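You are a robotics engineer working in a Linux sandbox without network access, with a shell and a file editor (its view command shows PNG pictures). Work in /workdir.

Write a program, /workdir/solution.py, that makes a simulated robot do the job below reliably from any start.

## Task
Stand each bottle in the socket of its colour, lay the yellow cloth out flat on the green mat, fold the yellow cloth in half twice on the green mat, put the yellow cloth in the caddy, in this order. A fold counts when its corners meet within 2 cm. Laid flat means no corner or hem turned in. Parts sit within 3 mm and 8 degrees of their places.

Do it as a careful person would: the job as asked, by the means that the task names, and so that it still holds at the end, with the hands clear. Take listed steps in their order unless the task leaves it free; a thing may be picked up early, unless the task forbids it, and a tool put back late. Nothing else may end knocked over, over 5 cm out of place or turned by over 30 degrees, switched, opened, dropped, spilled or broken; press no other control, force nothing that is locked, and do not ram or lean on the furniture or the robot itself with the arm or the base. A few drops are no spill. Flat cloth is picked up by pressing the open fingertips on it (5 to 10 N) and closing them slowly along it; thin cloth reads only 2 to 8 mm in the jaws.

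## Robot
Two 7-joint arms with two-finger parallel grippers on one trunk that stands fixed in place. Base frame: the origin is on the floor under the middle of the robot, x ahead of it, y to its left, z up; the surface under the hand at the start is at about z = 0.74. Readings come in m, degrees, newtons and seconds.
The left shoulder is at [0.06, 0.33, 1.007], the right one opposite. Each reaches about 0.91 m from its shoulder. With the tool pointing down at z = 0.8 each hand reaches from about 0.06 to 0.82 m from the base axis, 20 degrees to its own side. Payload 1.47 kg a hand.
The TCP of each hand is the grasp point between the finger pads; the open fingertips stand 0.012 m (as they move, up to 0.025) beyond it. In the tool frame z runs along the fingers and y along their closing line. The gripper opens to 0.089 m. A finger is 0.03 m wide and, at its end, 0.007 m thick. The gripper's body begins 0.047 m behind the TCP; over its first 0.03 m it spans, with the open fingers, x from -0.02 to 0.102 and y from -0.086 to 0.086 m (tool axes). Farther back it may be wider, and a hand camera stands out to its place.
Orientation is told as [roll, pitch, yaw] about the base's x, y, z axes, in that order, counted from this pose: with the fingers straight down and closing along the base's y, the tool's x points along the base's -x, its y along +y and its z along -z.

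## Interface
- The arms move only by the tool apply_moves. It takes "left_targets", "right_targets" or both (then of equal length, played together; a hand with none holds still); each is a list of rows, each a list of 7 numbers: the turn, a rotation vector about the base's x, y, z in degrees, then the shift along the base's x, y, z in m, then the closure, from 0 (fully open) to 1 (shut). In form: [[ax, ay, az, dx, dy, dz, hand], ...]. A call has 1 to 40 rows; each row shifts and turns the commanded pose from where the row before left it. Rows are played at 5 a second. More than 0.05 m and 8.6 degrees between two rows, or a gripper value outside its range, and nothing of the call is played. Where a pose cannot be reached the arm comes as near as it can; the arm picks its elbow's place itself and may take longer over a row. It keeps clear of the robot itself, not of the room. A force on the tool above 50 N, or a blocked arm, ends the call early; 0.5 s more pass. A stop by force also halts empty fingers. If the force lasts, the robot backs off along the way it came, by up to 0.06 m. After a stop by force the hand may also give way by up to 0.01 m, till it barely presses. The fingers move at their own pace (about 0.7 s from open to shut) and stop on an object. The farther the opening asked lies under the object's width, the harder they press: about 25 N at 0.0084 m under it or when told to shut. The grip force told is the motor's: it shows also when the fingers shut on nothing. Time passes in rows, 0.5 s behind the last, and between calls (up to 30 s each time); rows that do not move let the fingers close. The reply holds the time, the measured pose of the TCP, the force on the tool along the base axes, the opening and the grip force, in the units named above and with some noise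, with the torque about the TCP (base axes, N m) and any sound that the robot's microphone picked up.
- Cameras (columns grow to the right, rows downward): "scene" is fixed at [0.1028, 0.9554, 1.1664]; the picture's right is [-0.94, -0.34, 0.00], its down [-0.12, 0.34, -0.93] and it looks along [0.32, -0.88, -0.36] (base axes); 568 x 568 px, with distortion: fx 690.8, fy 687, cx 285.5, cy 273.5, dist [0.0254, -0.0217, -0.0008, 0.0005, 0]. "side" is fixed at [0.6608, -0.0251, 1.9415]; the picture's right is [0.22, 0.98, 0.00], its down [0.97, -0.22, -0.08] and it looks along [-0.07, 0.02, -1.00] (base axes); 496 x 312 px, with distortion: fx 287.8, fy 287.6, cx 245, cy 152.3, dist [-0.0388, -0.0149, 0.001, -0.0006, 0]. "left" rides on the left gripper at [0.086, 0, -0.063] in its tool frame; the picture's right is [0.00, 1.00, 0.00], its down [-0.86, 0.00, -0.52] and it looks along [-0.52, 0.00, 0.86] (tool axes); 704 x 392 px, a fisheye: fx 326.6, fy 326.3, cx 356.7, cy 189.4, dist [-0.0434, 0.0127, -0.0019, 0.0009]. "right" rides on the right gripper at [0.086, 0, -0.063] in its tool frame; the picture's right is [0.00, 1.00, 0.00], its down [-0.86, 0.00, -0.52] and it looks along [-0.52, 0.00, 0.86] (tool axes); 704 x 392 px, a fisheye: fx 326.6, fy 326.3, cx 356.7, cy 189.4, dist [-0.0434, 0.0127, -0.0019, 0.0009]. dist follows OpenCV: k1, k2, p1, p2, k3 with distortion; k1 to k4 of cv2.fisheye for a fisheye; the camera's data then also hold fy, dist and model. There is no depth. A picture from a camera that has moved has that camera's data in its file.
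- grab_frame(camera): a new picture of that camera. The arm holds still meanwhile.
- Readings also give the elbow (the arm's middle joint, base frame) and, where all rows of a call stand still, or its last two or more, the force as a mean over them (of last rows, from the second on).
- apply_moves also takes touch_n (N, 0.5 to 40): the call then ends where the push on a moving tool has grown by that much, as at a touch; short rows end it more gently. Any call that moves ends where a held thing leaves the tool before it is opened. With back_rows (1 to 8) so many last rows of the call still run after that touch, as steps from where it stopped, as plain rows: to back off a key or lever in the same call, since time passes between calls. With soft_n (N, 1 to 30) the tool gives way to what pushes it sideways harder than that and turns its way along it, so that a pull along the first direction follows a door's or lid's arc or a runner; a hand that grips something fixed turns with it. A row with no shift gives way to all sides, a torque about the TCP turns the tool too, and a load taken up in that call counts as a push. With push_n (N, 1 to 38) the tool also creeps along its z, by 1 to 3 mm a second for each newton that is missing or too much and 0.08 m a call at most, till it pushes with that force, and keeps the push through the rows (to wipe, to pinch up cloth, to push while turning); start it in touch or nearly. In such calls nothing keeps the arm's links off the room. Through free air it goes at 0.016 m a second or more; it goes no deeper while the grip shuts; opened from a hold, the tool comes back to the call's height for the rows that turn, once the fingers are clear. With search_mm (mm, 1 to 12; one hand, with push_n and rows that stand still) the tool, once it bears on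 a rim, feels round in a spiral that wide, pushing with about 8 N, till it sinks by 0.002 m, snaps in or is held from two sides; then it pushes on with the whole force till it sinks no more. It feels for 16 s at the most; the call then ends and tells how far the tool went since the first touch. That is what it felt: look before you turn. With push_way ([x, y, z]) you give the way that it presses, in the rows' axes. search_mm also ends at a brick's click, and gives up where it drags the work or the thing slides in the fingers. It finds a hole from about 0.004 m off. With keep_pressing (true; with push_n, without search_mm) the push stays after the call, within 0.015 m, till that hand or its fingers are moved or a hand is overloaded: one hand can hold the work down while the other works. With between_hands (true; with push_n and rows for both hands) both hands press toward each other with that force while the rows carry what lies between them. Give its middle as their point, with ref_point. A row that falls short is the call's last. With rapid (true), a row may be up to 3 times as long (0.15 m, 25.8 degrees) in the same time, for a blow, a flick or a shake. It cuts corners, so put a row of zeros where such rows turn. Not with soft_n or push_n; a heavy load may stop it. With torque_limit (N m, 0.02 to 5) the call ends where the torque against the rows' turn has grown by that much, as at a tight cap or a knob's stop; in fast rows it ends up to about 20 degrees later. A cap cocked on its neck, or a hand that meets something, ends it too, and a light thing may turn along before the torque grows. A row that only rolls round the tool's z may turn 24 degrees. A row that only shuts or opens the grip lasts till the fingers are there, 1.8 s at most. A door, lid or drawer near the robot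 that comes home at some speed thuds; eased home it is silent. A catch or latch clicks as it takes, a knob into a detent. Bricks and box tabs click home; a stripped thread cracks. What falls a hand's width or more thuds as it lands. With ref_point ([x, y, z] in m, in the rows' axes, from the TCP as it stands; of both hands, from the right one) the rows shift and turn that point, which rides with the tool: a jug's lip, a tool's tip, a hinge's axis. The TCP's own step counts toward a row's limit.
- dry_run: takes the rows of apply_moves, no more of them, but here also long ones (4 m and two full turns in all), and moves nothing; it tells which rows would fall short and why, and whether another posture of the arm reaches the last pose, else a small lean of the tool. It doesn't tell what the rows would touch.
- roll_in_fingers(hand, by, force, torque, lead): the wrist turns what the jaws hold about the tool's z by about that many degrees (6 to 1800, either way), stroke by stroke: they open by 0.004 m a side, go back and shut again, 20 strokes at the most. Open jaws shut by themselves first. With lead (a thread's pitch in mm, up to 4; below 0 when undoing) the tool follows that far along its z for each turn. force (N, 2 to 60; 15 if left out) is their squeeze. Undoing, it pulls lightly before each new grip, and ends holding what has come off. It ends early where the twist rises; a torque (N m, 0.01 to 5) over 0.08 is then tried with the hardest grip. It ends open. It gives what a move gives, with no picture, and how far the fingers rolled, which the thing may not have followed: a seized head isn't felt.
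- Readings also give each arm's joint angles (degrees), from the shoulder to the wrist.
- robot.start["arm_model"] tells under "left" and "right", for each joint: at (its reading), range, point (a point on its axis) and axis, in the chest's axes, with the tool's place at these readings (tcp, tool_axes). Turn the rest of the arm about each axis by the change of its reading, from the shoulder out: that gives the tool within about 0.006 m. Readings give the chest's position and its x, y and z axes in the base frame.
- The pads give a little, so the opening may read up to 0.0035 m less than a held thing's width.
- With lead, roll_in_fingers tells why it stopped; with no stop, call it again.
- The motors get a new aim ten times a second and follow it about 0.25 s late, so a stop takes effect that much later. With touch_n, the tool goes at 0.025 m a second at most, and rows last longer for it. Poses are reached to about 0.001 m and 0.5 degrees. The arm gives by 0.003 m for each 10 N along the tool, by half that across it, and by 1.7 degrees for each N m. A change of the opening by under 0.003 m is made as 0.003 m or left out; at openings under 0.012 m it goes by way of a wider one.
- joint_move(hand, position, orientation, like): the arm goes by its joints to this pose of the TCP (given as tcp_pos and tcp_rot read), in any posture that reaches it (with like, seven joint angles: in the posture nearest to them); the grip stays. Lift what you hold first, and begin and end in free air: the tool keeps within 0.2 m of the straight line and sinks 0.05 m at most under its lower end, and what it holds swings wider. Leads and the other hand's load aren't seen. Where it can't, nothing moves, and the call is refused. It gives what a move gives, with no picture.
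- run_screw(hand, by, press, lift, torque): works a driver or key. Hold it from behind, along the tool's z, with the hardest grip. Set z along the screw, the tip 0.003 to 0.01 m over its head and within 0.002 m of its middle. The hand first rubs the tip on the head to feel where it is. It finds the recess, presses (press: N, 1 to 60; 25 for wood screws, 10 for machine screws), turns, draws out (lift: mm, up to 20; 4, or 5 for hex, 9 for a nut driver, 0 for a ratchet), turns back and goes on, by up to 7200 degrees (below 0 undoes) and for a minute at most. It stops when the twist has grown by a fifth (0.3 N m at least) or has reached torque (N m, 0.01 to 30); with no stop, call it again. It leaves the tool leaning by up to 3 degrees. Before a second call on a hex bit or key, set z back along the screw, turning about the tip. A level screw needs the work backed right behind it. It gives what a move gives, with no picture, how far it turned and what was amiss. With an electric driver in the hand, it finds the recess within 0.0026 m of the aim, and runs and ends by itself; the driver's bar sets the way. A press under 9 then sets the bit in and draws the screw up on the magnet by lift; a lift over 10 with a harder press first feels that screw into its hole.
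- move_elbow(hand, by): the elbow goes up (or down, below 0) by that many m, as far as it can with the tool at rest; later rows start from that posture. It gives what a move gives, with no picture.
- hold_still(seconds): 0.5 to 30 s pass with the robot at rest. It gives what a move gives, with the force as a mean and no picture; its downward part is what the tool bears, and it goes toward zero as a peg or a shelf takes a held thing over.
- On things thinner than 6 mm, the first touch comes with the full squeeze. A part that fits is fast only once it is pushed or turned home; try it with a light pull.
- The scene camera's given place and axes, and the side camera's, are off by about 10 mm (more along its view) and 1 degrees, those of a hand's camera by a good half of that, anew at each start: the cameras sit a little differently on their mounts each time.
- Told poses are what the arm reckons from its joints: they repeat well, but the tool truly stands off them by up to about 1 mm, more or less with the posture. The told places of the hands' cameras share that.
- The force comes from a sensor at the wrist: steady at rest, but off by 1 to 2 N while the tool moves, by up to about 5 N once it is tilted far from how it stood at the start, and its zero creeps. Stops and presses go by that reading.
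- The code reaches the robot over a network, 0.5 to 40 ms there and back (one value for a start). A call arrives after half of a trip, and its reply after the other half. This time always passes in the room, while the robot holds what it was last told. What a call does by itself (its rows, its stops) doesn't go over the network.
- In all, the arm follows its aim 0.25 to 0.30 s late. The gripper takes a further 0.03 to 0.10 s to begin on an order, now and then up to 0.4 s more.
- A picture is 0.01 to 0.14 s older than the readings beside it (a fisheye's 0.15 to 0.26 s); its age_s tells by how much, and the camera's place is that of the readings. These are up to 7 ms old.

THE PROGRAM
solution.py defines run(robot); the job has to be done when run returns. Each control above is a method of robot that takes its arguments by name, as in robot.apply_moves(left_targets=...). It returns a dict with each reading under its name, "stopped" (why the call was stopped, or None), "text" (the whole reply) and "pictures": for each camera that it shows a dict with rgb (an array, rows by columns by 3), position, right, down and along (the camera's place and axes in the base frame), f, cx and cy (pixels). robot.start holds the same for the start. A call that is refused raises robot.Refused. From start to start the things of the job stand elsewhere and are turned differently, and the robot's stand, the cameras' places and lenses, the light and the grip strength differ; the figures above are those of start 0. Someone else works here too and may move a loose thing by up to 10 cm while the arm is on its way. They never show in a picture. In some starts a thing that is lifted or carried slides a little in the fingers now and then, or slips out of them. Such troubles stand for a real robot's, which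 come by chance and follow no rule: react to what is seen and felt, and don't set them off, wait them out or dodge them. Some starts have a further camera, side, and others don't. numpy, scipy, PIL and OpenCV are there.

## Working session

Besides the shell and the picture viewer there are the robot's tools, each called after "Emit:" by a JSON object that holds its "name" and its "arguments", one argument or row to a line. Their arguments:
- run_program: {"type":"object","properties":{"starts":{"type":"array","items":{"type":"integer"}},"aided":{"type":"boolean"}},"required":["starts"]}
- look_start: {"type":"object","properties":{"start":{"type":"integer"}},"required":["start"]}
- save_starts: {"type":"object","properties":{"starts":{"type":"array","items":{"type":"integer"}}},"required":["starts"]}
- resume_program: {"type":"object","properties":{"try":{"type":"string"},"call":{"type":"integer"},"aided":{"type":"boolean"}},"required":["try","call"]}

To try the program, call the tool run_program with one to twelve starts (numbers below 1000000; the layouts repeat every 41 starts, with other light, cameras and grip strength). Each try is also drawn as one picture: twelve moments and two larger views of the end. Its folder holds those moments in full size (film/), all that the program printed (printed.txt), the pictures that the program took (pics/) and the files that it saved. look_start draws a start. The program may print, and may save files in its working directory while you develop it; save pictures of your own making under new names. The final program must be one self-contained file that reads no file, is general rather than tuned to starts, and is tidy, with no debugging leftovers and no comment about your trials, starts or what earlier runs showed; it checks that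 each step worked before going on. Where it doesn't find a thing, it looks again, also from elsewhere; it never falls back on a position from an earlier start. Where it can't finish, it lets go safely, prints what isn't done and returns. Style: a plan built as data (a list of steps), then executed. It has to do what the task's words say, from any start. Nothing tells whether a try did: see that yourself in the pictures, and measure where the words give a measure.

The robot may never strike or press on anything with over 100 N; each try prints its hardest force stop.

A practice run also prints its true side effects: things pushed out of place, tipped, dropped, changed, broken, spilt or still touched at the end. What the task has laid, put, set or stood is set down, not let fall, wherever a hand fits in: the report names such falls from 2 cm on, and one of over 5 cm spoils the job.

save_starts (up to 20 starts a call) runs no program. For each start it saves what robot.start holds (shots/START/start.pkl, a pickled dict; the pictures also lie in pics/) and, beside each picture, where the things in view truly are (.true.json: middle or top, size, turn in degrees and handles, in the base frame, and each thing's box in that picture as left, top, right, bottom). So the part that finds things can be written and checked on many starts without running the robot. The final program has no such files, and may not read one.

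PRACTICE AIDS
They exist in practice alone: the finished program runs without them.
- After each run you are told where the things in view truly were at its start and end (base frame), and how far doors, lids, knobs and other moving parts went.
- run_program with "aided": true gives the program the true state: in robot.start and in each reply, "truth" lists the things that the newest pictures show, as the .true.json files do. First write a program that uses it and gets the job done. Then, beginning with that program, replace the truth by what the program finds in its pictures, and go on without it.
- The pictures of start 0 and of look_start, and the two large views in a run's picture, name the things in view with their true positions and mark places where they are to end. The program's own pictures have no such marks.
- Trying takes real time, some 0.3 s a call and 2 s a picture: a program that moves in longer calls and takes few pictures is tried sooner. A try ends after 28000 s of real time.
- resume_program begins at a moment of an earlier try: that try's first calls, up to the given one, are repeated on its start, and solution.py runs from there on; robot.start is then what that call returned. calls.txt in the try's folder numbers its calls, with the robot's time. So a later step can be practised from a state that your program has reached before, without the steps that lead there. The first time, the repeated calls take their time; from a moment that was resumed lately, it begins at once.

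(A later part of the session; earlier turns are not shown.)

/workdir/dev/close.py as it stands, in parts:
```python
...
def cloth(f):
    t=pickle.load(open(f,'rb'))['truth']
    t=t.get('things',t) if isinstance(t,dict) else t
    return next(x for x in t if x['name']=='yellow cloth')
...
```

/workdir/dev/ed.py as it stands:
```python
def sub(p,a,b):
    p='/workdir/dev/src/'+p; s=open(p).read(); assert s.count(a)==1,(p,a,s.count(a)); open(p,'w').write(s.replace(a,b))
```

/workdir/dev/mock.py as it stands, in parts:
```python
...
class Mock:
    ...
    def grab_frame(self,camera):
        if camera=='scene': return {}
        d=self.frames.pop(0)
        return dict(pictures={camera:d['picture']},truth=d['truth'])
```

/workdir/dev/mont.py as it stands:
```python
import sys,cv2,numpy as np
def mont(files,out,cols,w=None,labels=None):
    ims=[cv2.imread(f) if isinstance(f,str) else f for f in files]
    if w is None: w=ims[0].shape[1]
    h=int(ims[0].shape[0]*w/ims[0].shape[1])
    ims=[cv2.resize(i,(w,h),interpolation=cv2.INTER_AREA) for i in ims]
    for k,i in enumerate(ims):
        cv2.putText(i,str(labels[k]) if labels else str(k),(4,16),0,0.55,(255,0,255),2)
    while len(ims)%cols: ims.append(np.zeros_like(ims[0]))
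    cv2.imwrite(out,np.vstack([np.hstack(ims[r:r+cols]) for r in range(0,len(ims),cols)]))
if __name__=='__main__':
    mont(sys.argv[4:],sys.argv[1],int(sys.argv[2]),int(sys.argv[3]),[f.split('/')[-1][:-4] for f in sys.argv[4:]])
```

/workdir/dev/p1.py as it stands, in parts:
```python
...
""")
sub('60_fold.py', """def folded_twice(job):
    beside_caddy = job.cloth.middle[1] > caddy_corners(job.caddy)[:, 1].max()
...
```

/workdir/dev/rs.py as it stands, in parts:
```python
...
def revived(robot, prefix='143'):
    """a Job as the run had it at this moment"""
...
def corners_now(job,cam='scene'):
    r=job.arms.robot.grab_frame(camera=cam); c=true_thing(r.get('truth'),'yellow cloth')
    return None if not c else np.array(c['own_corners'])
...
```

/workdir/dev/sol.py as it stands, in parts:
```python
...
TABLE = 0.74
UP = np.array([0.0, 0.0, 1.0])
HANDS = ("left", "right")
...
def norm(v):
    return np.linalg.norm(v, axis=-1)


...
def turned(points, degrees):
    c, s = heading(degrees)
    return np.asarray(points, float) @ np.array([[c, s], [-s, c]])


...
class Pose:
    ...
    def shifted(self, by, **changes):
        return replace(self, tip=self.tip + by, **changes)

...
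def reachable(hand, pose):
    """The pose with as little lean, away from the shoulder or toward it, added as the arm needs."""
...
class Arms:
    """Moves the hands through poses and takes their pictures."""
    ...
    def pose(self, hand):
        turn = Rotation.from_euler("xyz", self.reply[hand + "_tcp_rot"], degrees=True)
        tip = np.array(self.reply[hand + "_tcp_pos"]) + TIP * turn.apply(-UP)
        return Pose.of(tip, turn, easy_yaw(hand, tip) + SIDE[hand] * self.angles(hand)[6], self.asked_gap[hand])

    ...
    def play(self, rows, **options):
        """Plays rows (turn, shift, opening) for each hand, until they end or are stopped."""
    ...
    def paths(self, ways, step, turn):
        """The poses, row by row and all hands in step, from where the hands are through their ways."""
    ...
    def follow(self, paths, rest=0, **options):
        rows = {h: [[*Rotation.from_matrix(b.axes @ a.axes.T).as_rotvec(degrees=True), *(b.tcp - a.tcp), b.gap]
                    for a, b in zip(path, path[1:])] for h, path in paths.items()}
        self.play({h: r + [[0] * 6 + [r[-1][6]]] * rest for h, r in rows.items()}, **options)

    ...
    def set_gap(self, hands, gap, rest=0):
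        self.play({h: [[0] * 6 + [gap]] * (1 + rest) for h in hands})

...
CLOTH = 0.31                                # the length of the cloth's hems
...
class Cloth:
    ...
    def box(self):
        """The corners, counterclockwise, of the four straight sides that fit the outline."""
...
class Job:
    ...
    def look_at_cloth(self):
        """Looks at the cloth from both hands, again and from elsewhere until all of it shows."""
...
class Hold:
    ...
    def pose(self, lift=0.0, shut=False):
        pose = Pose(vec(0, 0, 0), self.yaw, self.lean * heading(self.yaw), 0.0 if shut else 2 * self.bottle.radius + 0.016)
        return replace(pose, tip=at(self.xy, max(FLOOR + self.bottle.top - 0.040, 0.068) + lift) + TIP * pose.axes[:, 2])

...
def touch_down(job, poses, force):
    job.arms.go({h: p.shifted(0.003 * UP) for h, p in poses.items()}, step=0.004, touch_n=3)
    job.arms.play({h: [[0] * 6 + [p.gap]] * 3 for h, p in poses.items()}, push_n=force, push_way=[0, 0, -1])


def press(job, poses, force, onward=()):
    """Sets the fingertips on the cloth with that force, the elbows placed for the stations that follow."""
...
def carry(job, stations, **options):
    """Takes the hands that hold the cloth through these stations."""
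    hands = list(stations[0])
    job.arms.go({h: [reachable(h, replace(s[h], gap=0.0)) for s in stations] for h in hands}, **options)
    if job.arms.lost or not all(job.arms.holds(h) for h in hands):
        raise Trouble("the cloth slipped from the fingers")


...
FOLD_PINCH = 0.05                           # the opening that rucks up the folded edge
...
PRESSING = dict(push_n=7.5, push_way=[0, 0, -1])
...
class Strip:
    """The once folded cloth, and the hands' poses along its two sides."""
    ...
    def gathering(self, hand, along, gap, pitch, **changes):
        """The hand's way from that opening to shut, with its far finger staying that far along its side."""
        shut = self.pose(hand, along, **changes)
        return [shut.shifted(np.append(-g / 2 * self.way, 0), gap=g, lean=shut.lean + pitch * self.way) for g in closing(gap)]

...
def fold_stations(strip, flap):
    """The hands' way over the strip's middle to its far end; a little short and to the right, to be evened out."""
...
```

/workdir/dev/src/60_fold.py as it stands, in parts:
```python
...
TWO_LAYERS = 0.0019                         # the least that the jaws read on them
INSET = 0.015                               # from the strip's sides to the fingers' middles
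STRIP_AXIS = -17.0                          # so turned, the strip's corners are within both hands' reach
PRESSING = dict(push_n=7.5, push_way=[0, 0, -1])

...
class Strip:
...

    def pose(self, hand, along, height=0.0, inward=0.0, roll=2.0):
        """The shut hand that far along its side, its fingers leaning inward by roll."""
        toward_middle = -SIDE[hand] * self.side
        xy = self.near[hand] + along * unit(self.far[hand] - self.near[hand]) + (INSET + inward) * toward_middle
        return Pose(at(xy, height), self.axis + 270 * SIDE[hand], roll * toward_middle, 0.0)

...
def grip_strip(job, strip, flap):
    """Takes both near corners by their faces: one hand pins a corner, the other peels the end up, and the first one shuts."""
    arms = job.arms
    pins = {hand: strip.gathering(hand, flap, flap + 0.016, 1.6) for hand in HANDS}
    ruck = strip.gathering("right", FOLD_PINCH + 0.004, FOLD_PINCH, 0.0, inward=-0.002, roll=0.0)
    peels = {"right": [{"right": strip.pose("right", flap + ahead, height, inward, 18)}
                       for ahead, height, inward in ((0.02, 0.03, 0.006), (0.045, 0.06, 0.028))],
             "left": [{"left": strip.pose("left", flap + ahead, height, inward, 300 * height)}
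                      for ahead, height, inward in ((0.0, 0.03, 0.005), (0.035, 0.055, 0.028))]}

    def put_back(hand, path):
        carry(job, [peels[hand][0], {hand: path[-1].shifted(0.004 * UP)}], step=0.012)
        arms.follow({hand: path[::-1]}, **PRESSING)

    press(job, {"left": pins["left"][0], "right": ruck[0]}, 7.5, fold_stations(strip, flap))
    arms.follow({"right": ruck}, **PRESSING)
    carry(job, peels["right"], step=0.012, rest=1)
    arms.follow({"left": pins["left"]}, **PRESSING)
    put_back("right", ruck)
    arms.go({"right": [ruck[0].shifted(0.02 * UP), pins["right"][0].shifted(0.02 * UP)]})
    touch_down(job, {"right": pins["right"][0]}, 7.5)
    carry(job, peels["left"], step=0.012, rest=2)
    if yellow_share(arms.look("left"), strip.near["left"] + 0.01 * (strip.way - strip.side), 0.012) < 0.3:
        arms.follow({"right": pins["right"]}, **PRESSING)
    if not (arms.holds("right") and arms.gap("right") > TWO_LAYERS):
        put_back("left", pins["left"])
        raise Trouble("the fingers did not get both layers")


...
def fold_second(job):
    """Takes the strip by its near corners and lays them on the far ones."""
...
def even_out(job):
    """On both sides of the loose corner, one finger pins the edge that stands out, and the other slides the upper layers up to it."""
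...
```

```bash
cd /workdir/dev; cat src/45_room.py; cat dbg.py rep.py lim.py rs.py e1.py e2.py sm.py mk.sh
```

```text
# ---------------------------------------------------------------- making room

FREE_WALLS = (vec(-0.107, 0.0), vec(0.0, 0.118))        # the middles of the tray's walls that no socket stands at
CADDY_WEIGHT = vec(0.06, -0.05)                         # its centre of mass with the bottles in their sockets
LANE_WIDTH = CLOTH + 0.10


def wall_grips(job, way):
    """Hands and poses astride a wall of the tray, in line with the caddy's weight, the best first."""
    local = turned(way, -job.caddy[2])
    wall = max(FREE_WALLS, key=lambda w: abs(unit(w) @ local))
    normal = unit(wall)
    in_line = CADDY_WEIGHT + local * ((wall - CADDY_WEIGHT) @ normal) / (local @ normal)
    bottles, options = bottle_points(job.bottles), []
    for along in np.linspace(-0.07, 0.07, 15):
        spot = wall + along * across(normal)
        tip = at(in_caddy(job.caddy, spot), RIM - 0.012)
        near_cloth = job.cloth.covers(tip[:2] + 0.025 * heading(np.arange(0, 360, 30))).any()
        for hand in HANDS:
            for yaw in bearing(across(normal)) + job.caddy[2] + np.arange(-720, 720, 180):
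                pose = Pose(tip, yaw, gap=0.02)
                ends = (pose, pose.shifted(np.append(way, 0)))
                if yaw_fits(hand, pose, 40) and all(slack(hand, p) > 0 for p in ends) and clearance(pose, bottles) > 0.006:
                    astray = max(abs(p.tip[1] - np.clip(p.tip[1], *OWN_SIDE[hand])) for p in ends)
                    cost = norm(spot - in_line) + astray + 0.1 * near_cloth + 1e-4 * abs(yaw - easy_yaw(hand, tip))
                    options.append((cost, hand, pose))
    return [option[1:] for option in sorted(options, key=lambda o: o[0])]


def slide_caddy(job, way):
    """Takes the caddy by its wall, slides it that far and looks where it has come to."""
    arms, grips_found = job.arms, wall_grips(job, way)
    if not grips_found:
        raise Trouble("the hands can't get at the caddy's wall")
    hand, pose = grips_found[0]
    job.rest(OTHER[hand])
    job.rise(hand, height=HOVER)
    end = pose.shifted(np.append(way, 0))
    arms.tuck(hand, [above(hand, pose), pose, end])
    arms.go({hand: [above(hand, pose), pose.shifted(0.03 * UP)]})
    if arms.meets(hand, pose, 4):
        raise Trouble("the hand met something at the caddy's wall")
    arms.set_gap([hand], 0.0)
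    job.bottles = {}
    arms.go({hand: replace(end, gap=0.0)}, step=0.006, rest=1)
    arms.set_gap([hand], pose.gap)
    arms.go({hand: [end.shifted(0.04 * UP), above(hand, end)]})
    job.caddy = job.caddy + np.append(way, 0)
    job.look_at_caddy(hand)


def room_wanted(job):
    """How far to the right the caddy has to go to leave the cloth a lane."""
    ys = caddy_corners(job.caddy)[:, 1]
    return min(ys.max() - (job.mat[1][1] - LANE_WIDTH), ys.min() - job.mat[0][1] + 0.003)


def make_room(job):
    job.home = job.caddy if job.home is None else job.home
    slide_caddy(job, vec(0, -room_wanted(job)))


def has_room(job):
    return room_wanted(job) < 0.012


def put_caddy_back(job):
    slide_caddy(job, (job.home - job.caddy)[:2])


def caddy_is_back(job):
    return stowed(job) and (job.home is None or norm((job.home - job.caddy)[:2]) < 0.015)


# ---- development logging (not part of the final program)
import time as _time, pickle as _pickle
_play, _look = Arms.play, Arms.look
_T0 = _time.time()
def _log_play(self, rows, **options):
    t = _time.time(); guess = {}
    for h, r in rows.items():
        q = self.angles(h); tcp, ax = self.chain[h].solve(q)[:2]
        for row in r:
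            tcp = tcp + row[3:6]; ax = Rotation.from_rotvec(row[:3], degrees=True).as_matrix() @ ax; q = self.chain[h].track(q, tcp, ax)
        guess[h] = self.chain[h].solve(q)[3][1][1:].round(2)
    try:
        _play(self, rows, **options)
    finally:
        L = self.reply
        x = [l[:220] for l in L['text'].split('\n') if not any(l.startswith(k) for k in ('time_s', 'left_', 'right_', 'chest', 'stops so', 'hardest press', 'left joints allow', 'right joints allow')) and 'as was asked' not in l]
        if VERBOSE or x:
            print('   . n%d t%.1f r%.0f' % (len(next(iter(rows.values()))), L['time_s'], _time.time() - t),
                  *['%s%s y%.0f l%s F%s g%.1f b%s p%s' % (h[0], self.pose(h).tip.round(4).tolist(), self.pose(h).yaw, self.pose(h).lean.round().tolist(), L[h + '_force'], L[h + '_finger_gap'] * 1000, self.chain[h].solve(self.angles(h))[3][1][1:].round(2), guess[h]) for h in rows],
                  'TOUCH' if self.touched else '', *x)
def _log_look(self, hand):
    r = self.robot.grab_frame(camera=hand)
    self.truth = r.get('truth')
    self.count = getattr(self, 'count', 0) + 1
    if hand not in self.gains: self.gains[hand] = white_balance(r['pictures'][hand]['rgb'])
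    v = View(r['pictures'][hand], self.mount[hand], self.gains[hand]); v.truth = self.truth; v.number = self.count
    if SAVE:
        _pickle.dump(dict(picture=r['pictures'][hand], hand=hand, mount=self.mount[hand].copy(), gains=self.gains[hand], truth=self.truth, t=self.reply['time_s'],
                          state={k: x for k, x in self.reply.items() if k not in ('pictures', 'truth')}), open('v%03d.pkl' % self.count, 'wb'))
    return v
_tuck = Arms.tuck
def _log_tuck(self, hand, way, **o):
    q = self.angles(hand); t = _time.time(); t0 = self.reply['time_s']
    n = _tuck(self, hand, way, **o)
    if VERBOSE and self.reply['time_s'] != t0:
        print('   . tuck', hand, q.round().tolist(), self.angles(hand).round().tolist(), self.chain[hand].solve(self.angles(hand))[3].round(2).tolist(), 't%.1f r%.0f' % (self.reply['time_s'], _time.time() - t), self.reply['stopped'] or '')
    return n
Arms.tuck = _log_tuck
Arms.play, Arms.look = _log_play, _log_look
VERBOSE, SAVE = True, True
def true_thing(truth, name):
    if isinstance(truth, dict): truth = truth.get('things', truth)
    return next((t for t in truth or [] if t['name'] == name), None)
def spy(arms, cam='scene'):
    r = arms.robot.grab_frame(camera=cam)
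    c = true_thing(r.get('truth'), 'yellow cloth')
    if c: print('   CLOTH', c['own_corners'], c['lies_open'], c['top_z'])
    return c

import sys as _sys
class _Quiet:
    """sends everything to log.txt; only lines that start with # are printed"""
    def __init__(self): self.f = open('log.txt', 'w'); self.out = _sys.stdout; self.line = ''
    def write(self, s):
        self.f.write(s); self.f.flush(); self.line += s
        while '\n' in self.line:
            l, self.line = self.line.split('\n', 1)
            if l.startswith(self.SHOWN): self.out.write(l + '\n'); self.out.flush()
    SHOWN = ('#', 'Not done')
    def flush(self): pass
_sys.stdout = _Quiet()
np.set_printoptions(suppress=True, precision=4, linewidth=200)
def revive(robot, run):
    """a Job with the mounts and caddy of an earlier run"""
    import glob, re
    job = Job(robot)
    for f in sorted(glob.glob('/workdir/runs/%s/v*.pkl' % run))[8:]:
        d = _pickle.load(open(f, 'rb')); job.arms.mount[d['hand']][:] = d['mount']; job.arms.gains[d['hand']] = d.get('gains', np.ones(3))
    return job
def which(robot, runs):
    """the earlier run that this resumed one continues"""
    import os
    s = os.getcwd().split('start')[-1]
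    return next(r for r in runs if r.endswith('start' + s))
# ---- reports for development
import os as _os
START=int(_os.getcwd().split('start')[-1]); VAR=START//41
NAMES={'blue':'bike wash bottle','green':'wet lube bottle','orange':'chain cleaner bottle','white':'dry lube bottle','purple':'frame polish bottle','red':'tyre sealant bottle'}
_lac=Job.look_at_cloth; LAST=['start']
def _rep(job):
    n0=getattr(job.arms,'count',0)
    _lac(job); c=job.cloth; t=true_thing(job.arms.truth,'yellow cloth')
    o='# look %d%s %s A%.2f'%(job.arms.count,'+'*((job.arms.count-n0)//2-1),LAST[0],c.area/CLOTH**2)
    if c.area>0.9*CLOTH**2 or LAST[0][:4] in('fold','stow','put_','turn','even'): o+=' box %s f%d s%d'%(' '.join('%d'%round(x*1000) for x in c.sides()),round(c.flaw()*1000),round(skew(c)[1]*1000))
    if 0.2<c.area/CLOTH**2<0.36 and LAST[0][:4] in('fold','stow','put_','even'): o+=' c%d'%(1e6*c.creases())
    if LAST[0]=='turn_strip': o+=' ax%d r%d'%(Strip(c.box()).axis,1000*Strip(c.box()).room(job))
    if t:
        k=np.array(t['own_corners']); P=[(i,j) for i in range(4) for j in range(i)]
        d=np.sort([norm(k[i]-k[j]) for i,j in P]); e=np.sort([norm((k[i]-k[j])[:2]) for i,j in P]); I=lambda v:' '.join('%d'%round(x*1000) for x in v)
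        o+=' |%.2f z %s'%(t['lies_open'],I(k[:,2]-0.74))
        if LAST[0] in('fold_first','turn_strip') or (LAST[0]=='fold_second' and c.area>0.45*CLOTH**2): o+=' d %s xy %s'%(I(d[:2]),I(e[:2]))
        elif LAST[0] in('fold_second','stow','put_caddy_back','even_out'): o+=' D%s '%I(d[-1:])+' '.join('%d,%d'%tuple(np.round(1000*q)) for q in turned(k[:,:2]-k[:,:2].mean(0),18))
        elif t['lies_open']>0.9: o+=' d %s'%I(d[[0,1,4,5]])
    print(o+' t%d'%job.arms.reply['time_s'])
Job.look_at_cloth=_rep
def _named(f):
    def g(job,*a):
        LAST[0]=f.__name__; print('==',f.__name__,'call?',job.arms.reply['time_s'])
        try: return f(job,*a)
        except Trouble as e: print('# TROUBLE',f.__name__,str(e)[:70],'t%d'%job.arms.reply['time_s']); raise
    g.__name__=f.__name__; return g
_spread=spread
def spread(job,g):
    LAST[0]='spread'; t=true_thing(job.arms.truth,'yellow cloth')
    if t:
        k=np.array(t['own_corners'])[:,:2]; LAST[0]+='(%s)'%','.join('%d'%np.argmin(norm(k-c.place))+('' if norm(k-c.place).min()<0.012 else '?') for c in g.corners)
    _spread(job,g)
unfold=_named(unfold); draw=_named(draw); iron=_named(iron); shake_out=_named(shake_out)
_survey=survey
def survey(job):
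    try: _survey(job)
    except Trouble as e: print('# TROUBLE survey',e,[b.name for b in job.bottles]); raise
_fit_caddy=fit_caddy
def fit_caddy(v,*a):
    r=_fit_caddy(v,*a); print('   caddy',r,len(v)); return r
_follow=Arms.follow
def _fol(self,paths,rest=0,**o):
    _follow(self,paths,rest,**o)
    if 'push_n' in o and all(p[-1].gap==0 for p in paths.values()): print('# pinched',*['%.1f'%(1000*self.gap(h)) for h in paths],'from %.0f'%(1000*[*paths.values()][0][0].gap))
Arms.follow=_fol
def replan(): 
    global PLAN
    PLAN=tuple(replace(s,do=_named(globals()[s.do.__name__]),done=globals()[s.done.__name__]) for s in PLAN)
_run=run
def run(robot):
    replan(); _run(robot); print('# real %.0f'%(_time.time()-_T0))
_ys=yellow_share
def yellow_share(view,xy,r):
    v=_ys(view,xy,r); t=true_thing(view.truth,'yellow cloth'); o=''
    if t:
        k=np.array(t['own_corners']); k=k[np.argsort(norm(k[:,:2]-xy))[:2]]; o=' '.join('%d'%(1000*(z-0.74)) for z in k[:,2])
    print('# lifted share %.2f z %s'%(v,o)); return v
_lo=look_over
def look_over(job,f): return _lo(job,f) and job.arms.reply['time_s']<LIMIT
LIMIT=800
_sg=Arms.set_gap
def _sgap(self,hands,gap,rest=0):
    _sg(self,hands,gap,rest)
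    if gap==0 and LAST[0]=='stow': print('# shut %.1f'%(1000*self.gap(hands[0])))
Arms.set_gap=_sgap
LIMIT=1400
_Quiet.SHOWN=('# real','Not done: put the caddy')
def bottles_stand(job): return True
def revived(robot, prefix='143'):
    """a Job as the run had it at this moment"""
    import glob
    run='%s_start%d'%(prefix,START); job=Job(robot); job.arms.truth=None; t=robot.start['time_s']
    ds=[d for d in (_pickle.load(open(f,'rb')) for f in sorted(glob.glob('/workdir/runs/%s/v*.pkl'%run))) if d['t']<=t+0.5]
    for d in ds: job.arms.mount[d['hand']][:]=d['mount']; job.arms.gains[d['hand']]=d['gains']
    V=lambda ds:[View(d['picture'],job.arms.mount[d['hand']],d['gains']) for d in ds]
    views=V(ds[:8]); job.caddy=fit_caddy(views,spot_caddy(views[:2]))[0]; job.mat=find_mat(views[:2])
    if not has_room(job): job.home=job.caddy; job.caddy=job.caddy-vec(0,room_wanted(job),0)
    job.bottles={b:in_caddy(job.caddy,b.socket) for b in BOTTLES}
    pairs=[ds[k-1:k+1] for k in range(20,len(ds)) if ds[k-1]['hand']=='left' and ds[k]['hand']=='right' and ds[k]['t']-ds[k-1]['t']<1]
    job.jersey=max((Cloth(V(p),job.mat).jersey for p in pairs[:4]),key=len)
    job.cloth=Cloth(V(pairs[-1]),job.mat); job.aim=job.cloth.middle
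    return job
def corners_now(job,cam='scene'):
    r=job.arms.robot.grab_frame(camera=cam); c=true_thing(r.get('truth'),'yellow cloth')
    return None if not c else np.array(c['own_corners'])
def snap(job,tag,hand='left'):
    k=corners_now(job); p=job.arms.pose(hand)
    if k is not None: print('# ',tag,'g%.1f'%(job.arms.gap(hand)*1000),*[','.join('%d'%round(1000*x) for x in c-p.tip) for c in k],'D%d'%(1000*norm(k[:,None]-k).max()))
_sg=Arms.set_gap
def _sgap(self,hands,gap,rest=0):
    _sg(self,hands,gap,rest)
    if gap==0: print('# shut %.1f'%(1000*self.gap(hands[0])))
Arms.set_gap=_sgap
def run(robot):
    try: go(robot)
    except Trouble as e: print('# TROUBLE',e, open('log.txt').read().split('\n')[-2][-150:])
SH=[0]
def shot(job,tag):
    r=job.arms.robot.grab_frame(camera='scene'); SH[0]+=1; cv2.imwrite('s%02d.png'%SH[0],r['pictures']['scene']['rgb'][...,::-1])
    c=true_thing(r.get('truth'),'yellow cloth'); p=job.arms.pose('left')
    if c: k=np.array(c['own_corners']); print('# ',SH[0],tag,'g%.1f'%(job.arms.gap('left')*1000),*[','.join('%d'%round(1000*x) for x in c-p.tip) for c in k],'D%d'%(1000*norm(k[:,None]-k).max()))
_go=Arms.go; JOB=[None]
def _g(self,ways,**o):
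    w=ways.get('left')
    if JOB[0] and isinstance(w,list) and len(w)>1 and STEPWISE:
        for k,p in enumerate(w): _go(self,{'left':p},**o); shot(JOB[0],'w%d'%k)
    else: _go(self,ways,**o)
Arms.go=_g; STEPWISE=True
def go(robot):
    job=revived(robot,'145'); job.loose=28; job.evened=True
    if EVEN: even_out(job); LAST[0]='even_out'; job.look_at_cloth()
    slide_to_edge(job); LAST[0]='even_out'; job.look_at_cloth(); print('# juts',juts_out(job),loose_corner(job),job.mat[0]); shot(job,'edge')
    job.look_at_caddy=lambda h:None; JOB[0]=job
    stow(job); JOB[0]=None; LAST[0]='stow'; job.look_at_cloth(); print('# stowed',stowed(job))
EVEN=True
_press=press
def press(job,*a):
    shot(job,'before press'); _press(job,*a); shot(job,'pressed')
SH=[0]; JOB=[None]; AX=[0]
def shot(job,tag,pic=True):
    r=job.arms.robot.grab_frame(camera='left' if pic else 'scene'); SH[0]+=1
    if pic: cv2.imwrite('s%02d.png'%SH[0],r['pictures']['left']['rgb'][...,::-1])
    c=true_thing(r.get('truth'),'yellow cloth'); p=job.arms.pose('left')
    if c:
        k=np.array(c['own_corners']); ix=np.argsort(norm(k-p.tip))[:2]; ix.sort()
        print('# ',SH[0],tag,'g%.1f'%(job.arms.gap('left')*1000),'h%d'%(1000*(p.tip[2]-TABLE)),*['%d: %d,%d,%d'%(i,*np.round(1000*turned((k[i]-p.tip)[:2],-AX[0])),round(1000*(k[i]-p.tip)[2])) for i in ix])
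_pl=Arms.play
def _p(self,rows,**o):
    n=len(next(iter(rows.values())))
    if JOB[0] and 'push_n' in o and list(rows)==['left'] and n>8:
        for a,b in ((0,3),(3,5),(5,8),(8,n)): _pl(self,{'left':rows['left'][a:b]},**o); shot(JOB[0],'close')
        return
    _pl(self,rows,**o)
    if JOB[0] and self.pose('left').tip[2]<TABLE+0.13 and (n>3 or 'push_n' in o): shot(JOB[0],'%s n%d'%(''.join(h[0] for h in rows),n))
Arms.play=_p
def go(robot):
    job=revived(robot,'145'); AX[0]=Strip(job.cloth.box()).axis; JOB[0]=job
    fold_second(job); JOB[0]=None; LAST[0]='fold_second'; job.look_at_cloth()
# sm.py RUNPREFIX [starts]: compact story of runs
import sys,glob,re
for r in sorted(glob.glob('/workdir/runs/%s_start*'%sys.argv[1])):
    if sys.argv[2:] and r.split('start')[1] not in sys.argv[2:]: continue
    o=[]
    for l in open(r+'/log.txt'):
        l=l.strip()
        m=re.match(r'# look (\d+)\+* (\S+) A(\S+)(.*) t(\d+)',l)
        if m:
            n,s,A,x,t=m.groups(); g=lambda p:(re.search(p,x) or [0,''])[1]
            if s.startswith('spread'): o.append('sp%s'%A[-2:] if A<'1' else 'spF')
            elif s=='fold_first': o.append('\n  F1@%s[%s f%s d%s]'%(n,g(r'box ([\d ]+) f'),g(r' f(\d+)'),g(r' d ([\d ]+) xy')))
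            elif s=='turn_strip': o.append('T[r%s d%s]'%(g(r' r(-?\d+)'),g(r' d ([\d ]+) xy')))
            elif s in('fold_second','even_out','stow','put_caddy_back'):
                b=g(r'box ([\d ]+) f').split() or ['','']
                o.append('%s@%s[%s-%s f%s c%s D%s]'%({'fold_second':'F2','even_out':'E','stow':'STOW','put_caddy_back':'BACK'}[s],n,b[0],b[-1],g(r' f(\d+)'),g(r' c(\d+)'),g(r' D(\d+)') or '/'+g(r' d ([\d ]+) xy')))
            elif s=='unfold' or s=='shake_out': o.append('%s%s'%('sh',A[-2:]))
            else: o.append({'pull_square':'sq','iron':'ir','draw':'dr','stand_bottle':'B','make_room':'room'}.get(s,s))
        elif l.startswith('# TROUBLE'): o.append('!(%s)'%l[10:60])
        elif l.startswith('# pinched') and 'from 50' in l or l.startswith('# pinched') and len(l.split())==5: o.append('p'+l.split()[2])
        elif l.startswith('# shut'): o.append('g'+l.split()[2])
        elif l.startswith('== unfold'): o.append('\n  UNF t%s'%l.split()[-1].split('.')[0])
        elif l.startswith('Looking again'): o.append('!LA(%s)'%l[15:55])
        elif l.startswith('# real'): o.append('t%s %s'%(t,l[2:]))
        elif l.startswith('Not done: put the caddy'): o.append('NOTDONE')
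    print(r.split('start')[1],' '.join(o))
#!/bin/bash
# mk.sh [extra files]: build dev/sol.py from the parts; with extras also solution.py = parts + extras
cd /workdir; cat dev/src/*.py > dev/sol.py
if [ $# -gt 0 ]; then cat dev/sol.py dev/dbg.py "$@" > solution.py; fi
```

```bash
cd /workdir/dev; cat > e4.py <<'EOF'
SH=[0]
def show(job,strip,tag,pic=True):
    if pic:
        r=job.arms.robot.grab_frame(camera='left'); SH[0]+=1; cv2.imwrite('s%02d.png'%SH[0],r['pictures']['left']['rgb'][...,::-1])
    k=corners_now(job)
    if k is None: return print('# ',tag,'no truth')
    ix=np.argsort(norm(k[:,:2]-strip.near['left']))[:2]; ix.sort()
    print('# ',SH[0],tag,'g%.1f %.1f'%tuple(1000*job.arms.gap(h) for h in HANDS),*['%d: %d,%d,%d'%(i,*np.round(1000*turned(k[i,:2]-strip.near['left'],-strip.axis)*(1,-1)),round(1000*(k[i,2]-TABLE))) for i in ix])
def go(robot):
    job=revived(robot,'145'); arms=job.arms; strip=Strip(job.cloth.box()); flap=0.034
    pins={hand: strip.gathering(hand, flap, flap + 0.016, 1.6) for hand in HANDS}
    R=lambda ahead,height,inward,roll=18: {"right": strip.pose("right", flap + ahead, height, inward, roll)}
    L=lambda ahead,height,inward,roll: {"left": strip.pose("left", flap + ahead, height, inward, roll)}
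    show(job,strip,'start',False)
    first=True
    for off in (-0.017,-0.010):
        ruck=strip.gathering("right", FOLD_PINCH + 0.004, FOLD_PINCH, 0.0, inward=off, roll=0.0)
        if first: press(job, {"left": pins["left"][0], "right": ruck[0]}, 7.5, fold_stations(strip, flap))
        else:
            arms.go({"right": [arms.pose('right').shifted(0.02 * UP), ruck[0].shifted(0.02 * UP)]}); touch_down(job, {"right": ruck[0]}, 7.5)
        first=False
        arms.follow({"right": ruck}, **PRESSING)
        try:
            carry(job,[R(0.02,0.03,0.008+off),R(0.045,0.06,0.03+off)],step=0.012,rest=1); show(job,strip,'ruck %.3f'%off)
            carry(job,[R(0.045,0.08,0.04+off)],step=0.012,rest=1); show(job,strip,' higher')
            carry(job,[R(0.02,0.03,0.008+off),{'right':ruck[-1].shifted(0.004*UP)}],step=0.012)
            arms.follow({'right': ruck[::-1]}, **PRESSING)
        except Trouble as e:
            print('# ',e); arms.set_gap(['right'],0.05)
        show(job,strip,' back',False)
    # the middle grip
    mid=strip.gathering('left',flap,flap+0.016,1.6,inward=0.05,roll=6.0)
    arms.go({"left": [arms.pose('left').shifted(0.02 * UP), mid[0].shifted(0.02 * UP)]}); touch_down(job, {"left": mid[0]}, 7.5)
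    arms.follow({"right": ruck}, **PRESSING)
    carry(job,[R(0.01,0.03,-0.002),R(0.03,0.045,0.008)],step=0.012,rest=1); show(job,strip,'mid peel')
    arms.follow({"left": mid}, **PRESSING); show(job,strip,'mid closed')
    carry(job,[R(0.01,0.03,-0.002),{'right':ruck[-1].shifted(0.004*UP)}],step=0.012); arms.follow({'right': ruck[::-1]}, **PRESSING)
    arms.go({"right": [ruck[0].shifted(0.02 * UP), pins["right"][0].shifted(0.02 * UP)]}); touch_down(job, {"right": pins["right"][0]}, 7.5)
    carry(job,[L(0,0.02,0.052,12),L(0.02,0.035,0.058,16)],step=0.012,rest=1); show(job,strip,'left peel')
    arms.follow({"right": pins["right"]}, **PRESSING)
    carry(job,[L(0,0.02,0.052,12),{'left':mid[-1].shifted(0.004*UP)}],step=0.012); arms.follow({'left': mid[::-1]}, **PRESSING); show(job,strip,'left back')
    arms.go({"left": [mid[0].shifted(0.02 * UP), pins["left"][0].shifted(0.02 * UP)]}); touch_down(job, {"left": pins["left"][0]}, 7.5); show(job,strip,'pinned')
    carry(job,[R(0,0.03,0.005,10)],step=0.012,rest=1); show(job,strip,'face peel 1')
    carry(job,[R(0.02,0.05,0.018,16)],step=0.012,rest=1); show(job,strip,'face peel 2')
    carry(job,[R(0.035,0.06,0.028,18)],step=0.012,rest=1); show(job,strip,'face peel 3')
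    arms.follow({"left": pins["left"]}, **PRESSING); show(job,strip,'closed')
    carry(job,[R(0,0.03,0.005,10),{'right':pins['right'][-1].shifted(0.004*UP)}],step=0.012)
    carry(job, fold_stations(strip, flap), step=0.015)
    gap = flap + 0.014
    arms.play({h: [[0, 0, 0, *(gap / 8 * strip.way), 0.001, gap]] * 4 for h in HANDS})
    arms.go({h: reachable(h, arms.pose(h).shifted(0.06 * UP)) for h in HANDS}, step=0.015)
    job.aim = strip.middle + CLOTH / 4 * strip.way; LAST[0]='fold_second'; job.look_at_cloth()
EOF
./mk.sh dev/rep.py dev/rs.py dev/e4.py; python3 sm.py 145 | cut -c1-330
```

```text
156 B room spF dr ir 
  F1@44[156 158 315 321 f6 d4 11] T[r27 d5 10] p5.9 p3.9 p5.1 F2@49[158-160 f5 c394 D29] E@51[158-161 f4 c18 D15] g2.0 !(stow the fingers did not get all layers t620) STOW@63[155-159 f4 c10 D18] g2.3 !(stow the fingers did not get all layers t710) STOW@75[156-159 f4 c2 D19] g2.3 !(stow the fingers did not get all layers t783) ST
157 B sp53 sp90 spF dr ir sq 
  F1@38[157 158 315 318 f7 d4 9] T[r18 d3 9] p6.4 p3.2 p2.9 F2@43[157-160 f8 c64 D33] E@45[158-159 f6 c1 D29] g11.2 g11.6 g3.2 !(stow the fingers did not get all layers t622) STOW@49[155-161 f8 c53 D38] g3.2 !(stow the fingers did not get all layers t657) STOW@53[156-164 f8 c117 D41] g3.6 !(stow the fingers did not get all layer
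158 B sp55 sp91 spF dr !(iron stopped in row 7 (right hand): the arm was bl) !(flatten stopped in row 7 (right hand): the arm was) ir ir sq sq sq 
  F1@44[157 159 314 318 f6 d2 3] T[r11 d1 4] p6.0 p4.8 p8.9 F2@49[158-161 f6 c49 D30] E@51[157-165 f11 c0 D20] g7.2 STOW@55[155-162 f6 c0 D24] t749 real 1522
159 B room spF dr ir ir 
  F1@38[157 158 319 322 f9 d3 9] T[r17 d3 9] p5.1 p2.7 p2.7 F2@43[161-165 f7 c1 D10] E@45[160-169 f11 c0 D14] g5.9 !(stow an arm fell short of its way t569) STOW@49[135-163 f19 c1423 D74] 
  UNF t576 !(shake_out an arm fell short of its way t598) !(unfold an arm fell short of its way t598) !(flatten an arm fell short of its way t598) sh24 !(shake_out the cloth slipped from the fingers t630) !(flatten the cloth slipped from the fingers t630) sh24 !(flatten the cloth slipped from the fingers t665) sp23 sh36 sp59 !(f
160 B !(flatten the cloth slipped from the fingers t269) sp27 sp58 spF dr ir 
  F1@36[158 159 314 316 f4 d9 16] T[r11 d9 16] p4.4 p4.8 p2.4 F2@41[157-160 f4 c1243 D177] E@43[157-162 f5 c1130 D178] 
  UNF t614 sh28 sp84 spF dr ir 
  F1@55[149 151 315 315 f13 d6 28] 
  UNF t858 !(shake_out the fingers missed the cloth t874) !(unfold the fingers missed the cloth t874) !(flatten the fingers missed the cloth t874) sh50 sp52 sp49 sp50 sh25 !(flatten the cloth slipped from the fingers t1082) sp23 sp58 sp93 spF dr ir 
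  F1@79[158 159 314 319 f8 d2 10] T[r10 d2 9] p4.4 p1.5 p3.3 F2@84[154-170 f14 c865 D187] NOTDONE t1447 real 3115
161 !(stand_bottle the purple bottle slid in the fingers) B sp53 !(flatten the fingers missed the cloth t353) sp53 sp99 dr ir ir sq sq 
  F1@44[157 159 315 319 f5 d6 8] T[r8 d6 7] p3.6 p6.0 !(fold_second the fingers did not get both layers t6) F2@49[158-327 f4 c D/11 18] p6.7 p4.1 p8.4 F2@52[156-166 f9 c39 D26] E@54[156-167 f10 c0 D28] g4.1 STOW@58[157-162 f19 c1 D29] 
  UNF t754 sh34 sp52 spF dr ir 
  F1@70[158 158 317 319 f6 d2 9] T[r6 d2 10] p7.2 p5.3 p3.1 F2@75[157-161 f6 c283 D35] E@77[158-161 f6 c26 D30] g3.6 !(stow the fingers did not get all layers t1085) STOW@81[155-164 f7 c147 D38] g3.6 !(stow the fingers did not get all layers t1129) STOW@85[156-164 f6 c135 D39] g3.1 !(stow the fingers did not get all layers t1173
162 B room sp54 sp78 spF dr ir ir sq spF dr 
  F1@48[158 159 315 316 f9 d11 24] T[r23 d8 24] p6.0 p5.3 p3.1 F2@53[152-164 f11 c587 D21] E@55[152-170 f7 c178 D15] g1.9 !(stow the fingers did not get all layers t748) STOW@59[152-161 f8 c203 D20] !(stow an arm fell short of its way t775) !(survey an arm fell short of its way []) !LA(an arm fell short of its way) !(survey stop
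163 B sp52 spF dr ir sq sq sq 
  F1@40[158 158 315 316 f3 d7 16] T[r10 d7 16] p8.7 p3.9 p2.5 F2@45[155-163 f4 c156 D22] E@47[156-160 f5 c0 D13] g12.0 g10.1 g3.1 !(stow the fingers did not get all layers t646) STOW@51[156-166 f9 c93 D27] g2.8 !(stow the fingers did not get all layers t681) STOW@55[155-165 f10 c114 D27] g2.8 !(stow the fingers did not get all l
  UNF t793 !(shake_out the cloth slipped from the fingers t818) !(unfold the cloth slipped from the fingers t818) !(flatten the cloth slipped from the fingers t818) sh27 sp34 sp54 spF dr ir sq 
  F1@83[158 159 311 320 f7 d3 4] T[r10 d3 4] p5.3 p3.9 p2.0 F2@88[157-162 f6 c1000 D36] E@90[156-163 f7 c195 D17] g4.5 STOW@94[157-161 f20 c328 D27] 
  UNF t1266 !(shake_out the cloth slipped from the fingers t1289) !(unfold the cloth slipped from the fingers t1289) !(flatten the cloth slipped from the fingers t1289) sh33 sp58 spF dr sq NOTDONE t1411 real 2895
164 B room sp53 sp83 spF dr ir 
  F1@40[159 159 315 318 f5 d4 6] T[r2 d4 7] p4.9 p2.9 p2.3 F2@45[157-160 f5 c104 D23] E@47[156-160 f4 c0 D15] g2.0 !(stow the fingers did not get all layers t653) STOW@51[154-158 f4 c1 D20] g2.3 !(stow the fingers did not get all layers t687) STOW@55[155-159 f4 c2 D21] g2.3 !(stow the fingers did not get all layers t723) STOW@59
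  UNF t1159 !(shake_out the fingers missed the cloth t1174) !(unfold the fingers missed the cloth t1174) !(flatten the fingers missed the cloth t1174) sh27 sp31 sp52 spF dr ir sq 
  F1@123[157 160 314 317 f4 d5 6] NOTDONE t1427 real 2767
165 B spF dr ir 
  F1@32[157 159 317 317 f13 d7 12] 
  UNF t427 !(shake_out the fingers missed the cloth t440) !(unfold the fingers missed the cloth t440) !(flatten the fingers missed the cloth t440) sh53 sp50 spF dr ir 
  F1@44[157 159 316 316 f7 d3 8] T[r10 d3 8] p5.6 p3.2 p3.2 F2@49[156-161 f8 c584 D15] E@51[157-165 f9 c158 D10] g4.0 STOW@55[147-194 f28 c415 D54] 
  UNF t803 sh29 sp55 sp76 spF dr ir ir 
  F1@71[158 159 317 319 f8 d14 25] T[r11 d14 24] p7.2 p2.0 p2.4 F2@76[157-161 f7 c1121 D181] E@78[157-164 f10 c1018 D176] 
  UNF t1269 sh24 sp43 sp76 NOTDONE t1404 real 2884
166 !(stand_bottle the blue bottle slid in the fingers t) !(stand_bottle the orange bottle slid in the fingers) B !(flatten the cloth slipped from the fingers t316) sp32 sp79 spF dr ir 
  F1@40[157 159 316 318 f6 d4 9] T[r12 d4 8] p5.2 p2.8 p2.0 F2@45[155-161 f4 c563 D24] E@47[157-162 f4 c0 D18] g4.0 STOW@51[155-187 f14 c103 D49] 
  UNF t690 sh30 sp64 sp99 dr ir sq 
  F1@65[158 159 311 320 f7 d8 19] T[r11 d8 19] p4.8 p4.0 p7.6 F2@70[158-164 f10 c692 D51] E@72[157-161 f5 c655 D46] 
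  UNF t1087 sh23 sp54 sp99 dr ir sq 
  F1@86[154 159 312 324 f14 d14 15] 
  UNF t1335 sh36 sp59 NOTDONE t1425 real 3021
167 B spF dr ir sq sq 
  F1@36[157 160 308 323 f7 d4 7] T[r8 d4 5] p4.4 p2.3 p0.0 !(fold_second the fingers did not get both layers t4) F2@41[159-321 f16 c D/4 22] 
  UNF t494 sh28 sp48 sp55 sp91 spF dr ir sq sq sq 
  F1@63[157 159 314 315 f8 d2 3] T[r8 d3 3] p6.0 p4.8 p2.3 F2@68[157-160 f4 c428 D32] E@70[156-161 f4 c90 D23] g3.2 !(stow the fingers did not get all layers t986) STOW@74[154-165 f8 c294 D28] g2.3 !(stow the fingers did not get all layers t1021) STOW@78[155-165 f8 c292 D27] g2.3 !(stow the fingers did not get all layers t1062) 
```

Emit:
{"name": "resume_program", "arguments": {
  "try": "145_start158",
  "call": 343,
  "aided": true
}}

```text
start 158: the program ran to its end; ended at 675 s after 55 calls; force stops 1, the hardest at 60 N; side effects: care cloth is still touched; picture: runs/150_start158/film.png
truly, at the start (base frame, m): bike wash bottle middle [0.368, -0.117, 0.803], turned -110.0 degrees; wet lube bottle middle [0.36, -0.039, 0.799], turned -97.0 degrees; chain cleaner bottle middle [0.37, 0.035, 0.798], turned -84.0 degrees; dry lube bottle middle [0.472, 0.037, 0.799], turned -70.0 degrees; frame polish bottle middle [0.465, -0.035, 0.794], turned -70.0 degrees; tyre sealant bottle middle [0.474, -0.115, 0.801], turned -70.0 degrees; yellow cloth middle [0.516, 0.353, 0.758], its own corners [[0.553, 0.235, 0.741], [0.516, 0.354, 0.741], [0.395, 0.453, 0.741], [0.624, 0.364, 0.741]], 32% lying open; green mat top [0.56, 0.125, 0.74], turned -90.0 degrees; caddy top [0.425, -0.041, 0.744], turned -90.0 degrees; folded red jersey middle [0.455, -0.375, 0.771], turned -89.0 degrees; folded red jersey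 middle [0.465, -0.371, 0.75], turned -91.0 degrees; care caddy middle [0.46, -0.075, 0.755], turned -90.0 degrees
truly, at the end (base frame, m): bike wash bottle middle [0.57, 0.043, 0.803], turned -110.0 degrees; wet lube bottle middle [0.57, -0.032, 0.799], turned -97.0 degrees; chain cleaner bottle middle [0.57, -0.11, 0.798], turned -84.0 degrees; dry lube bottle middle [0.57, -0.194, 0.799], turned -70.0 degrees; frame polish bottle middle [0.476, -0.194, 0.794], turned -70.0 degrees; tyre sealant bottle middle [0.376, -0.195, 0.801], turned -70.0 degrees; yellow cloth middle [0.486, 0.327, 0.745], its own corners [[0.388, 0.416, 0.791], [0.65, 0.348, 0.744], [0.65, 0.349, 0.743], [0.38, 0.414, 0.78]], 46% lying open; green mat top [0.56, 0.125, 0.74], turned -90.0 degrees; caddy top [0.425, -0.041, 0.744], turned -90.0 degrees; new bearing middle [0.588, 0.613, 0.762], turned -90.0 degrees; red junior jersey middle [0.773, 0.349, 0.772], its own corners (two of the hem, then the upper outer ends) [[0.694, 0.345, 0.741], [0.766, 0.353, 0.741], [0.822, 0.251, 0.741], [0.718, 0.426, 0.741]], the middle of its top edge [0.857, 0.327, 0.745], 21% lying open; care caddy middle [0.46, -0.075, 0.755], turned -90.0 degrees
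#  0 start g13.7 13.9 0: 4,0,4 3: 1,1,1
# pinched 4.8 from 50
#  1 ruck -0.017 g50.8 4.3 0: 10,3,18 3: 6,16,2
#  2  higher g50.8 4.3 0: 10,4,18 3: 6,16,1
#  2  back g50.8 50.8 0: 7,4,11 3: 3,7,1
# pinched 4.8 from 50
#  3 ruck -0.010 g50.8 4.8 0: 10,5,16 3: 5,13,1
#  4  higher g50.8 4.3 0: 10,5,15 3: 5,13,1
#  4  back g50.4 50.8 0: 7,3,12 3: 3,5,1
# pinched 6.0 from 50
#  5 mid peel g49.6 5.6 0: 5,21,5 3: 2,16,1
# pinched 3.2 from 50
#  6 mid closed g3.2 5.6 0: 34,26,29 3: 23,29,13
#  7 left peel g2.9 49.6 0: 53,36,53 3: 42,44,41
# pinched 4.0 from 50
# TROUBLE stopped in row 5 (left hand): the force on the tool passed its limit at 60 N (the readings are from after the stop) (hand on the other arm); the commanded pose is now the measured one  force on the tool passed its limit at 60 N (the readings are from after the stop) (hand on the other arm); the commanded pose is now the measured one
```

```bash
cd /workdir/dev; cat sh.py; python3 sh.py 150_start158 130,120,580,392 3
```

```text
import sys,glob,cv2,numpy as np
from mont import mont
r=sorted(glob.glob('/workdir/runs/%s*'%sys.argv[1]))[-1]; x0,y0,x1,y1=map(int,sys.argv[2].split(',')); ks=sys.argv[4:] 
fs=[r+'/s%02d.png'%int(k) for k in ks] or sorted(glob.glob(r+'/s??.png'))
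ims=[cv2.imread(f)[y0:y1,x0:x1] for f in fs]; mont(ims,'/workdir/dev/m1.png',int(sys.argv[3]),labels=[f[-6:-4] for f in fs])
```

View /workdir/dev/m1.png

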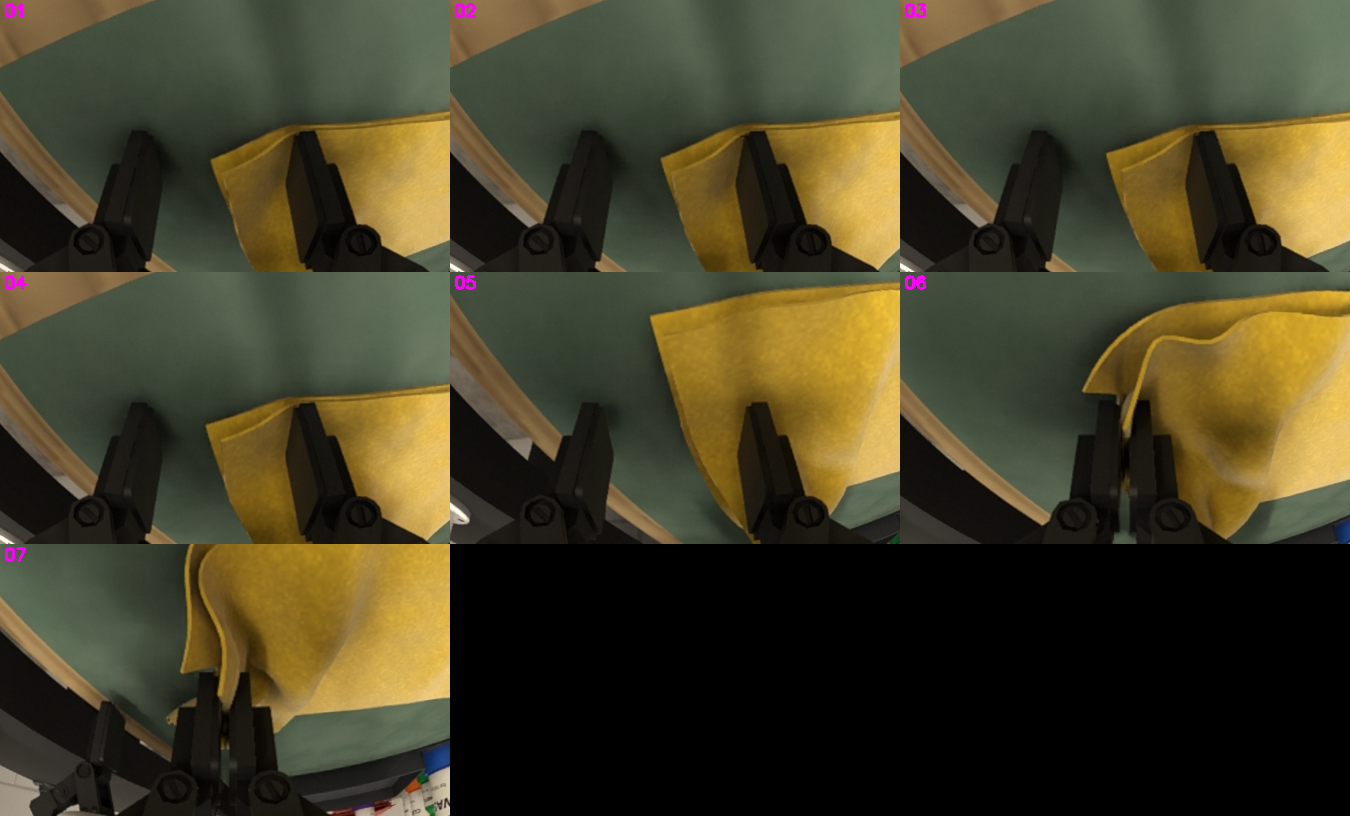

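```bash
cd /workdir/dev; cp -r src src_v8; python3 - <<'EOF'
from ed import sub
sub('60_fold.py','''INSET = 0.015                               # from the strip's sides to the fingers' middles
''','''INSET = {"left": 0.06, "right": 0.015}      # from the strip's sides to the fingers' middles
ROLL = {"left": 8.0, "right": 6.0}          # how the fingers lean inward, so that the wrists stay apart
''')
sub('60_fold.py','''inward=0.0, roll=2.0):
        """The shut hand that far along its side, its fingers leaning inward by roll."""''','''inward=0.0, roll=0.0):
        """The shut hand that far along its side, its fingers leaning farther inward by roll."""''')
sub('60_fold.py','(INSET + inward)','(INSET[hand] + inward)')
sub('60_fold.py','roll * toward_middle, 0.0)','(ROLL[hand] + roll) * toward_middle, 0.0)')
sub('60_fold.py','inward=-0.002, roll=0.0)','inward=-0.008, roll=-ROLL["right"])')
sub('60_fold.py','''    peels = {"right": [{"right": strip.pose("right", flap + ahead, height, inward, 18)}
                       for ahead, height, inward in ((0.02, 0.03, 0.006), (0.045, 0.06, 0.028))],
             "left": [{"left": strip.pose("left", flap + ahead, height, inward, 300 * height)}
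                      for ahead, height, inward in ((0.0, 0.03, 0.005), (0.035, 0.055, 0.028))]}
''','''    peels = {hand: [{hand: strip.pose(hand, flap + ahead, *rest)} for ahead, *rest in PEELS[hand]] for hand in HANDS}
''')
sub('60_fold.py','''PRESSING =''','''# The fingertips' ways that peel the strip's end up against the other hand's finger: ahead of it, height, inward, roll.
PEELS = {"left": ((0.0, 0.022, 0.002, 4), (0.022, 0.04, 0.012, 10)), "right": ((0.01, 0.03, 0.0, 12), (0.03, 0.048, 0.012, 12))}
PRESSING =''')
EOF
cat > e5.py <<'EOF'
SH=[0]; JOB=[None]; ST=[0]
def show(job,tag,cam='left'):
    strip=ST[0]
    if cam:
        r=job.arms.robot.grab_frame(camera=cam); SH[0]+=1; cv2.imwrite('s%02d.png'%SH[0],r['pictures'][cam]['rgb'][...,::-1])
    k=corners_now(job)
    if k is None: return print('# ',tag,'no truth')
    print('# ',SH[0],tag,'g%.1f %.1f'%tuple(1000*job.arms.gap(h) for h in HANDS),*['%d,%d,%d'%(*np.round(1000*turned(k[i,:2]-strip.near['left'],-strip.axis)*(1,-1)),round(1000*(k[i,2]-TABLE))) for i in range(4)])
_fo=Arms.follow
def _f(self,paths,rest=0,**o):
    h=list(paths)[0]; shut='push_n' in o and JOB[0] and paths[h][-1].gap==0 and paths[h][0].gap<0.0505 and len(paths)==1
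    if shut and PICS: show(JOB[0],'before',h)
    _fo(self,paths,rest,**o)
    if shut and PICS: show(JOB[0],'shut',h)
Arms.follow=_f
_carry=carry
def carry(job,st,**o):
    _carry(job,st,**o)
    if len(st)==7 and PICS: show(job,'laid')
def go(robot):
    job=revived(robot,'145'); ST[0]=Strip(job.cloth.box()); JOB[0]=job
    fold_second(job); JOB[0]=None; LAST[0]='fold_second'; job.look_at_cloth()
    even_out(job); LAST[0]='even_out'; job.look_at_cloth()
PICS=True
EOF
./mk.sh dev/rep.py dev/rs.py dev/e5.py
```

```text
(no output)
```

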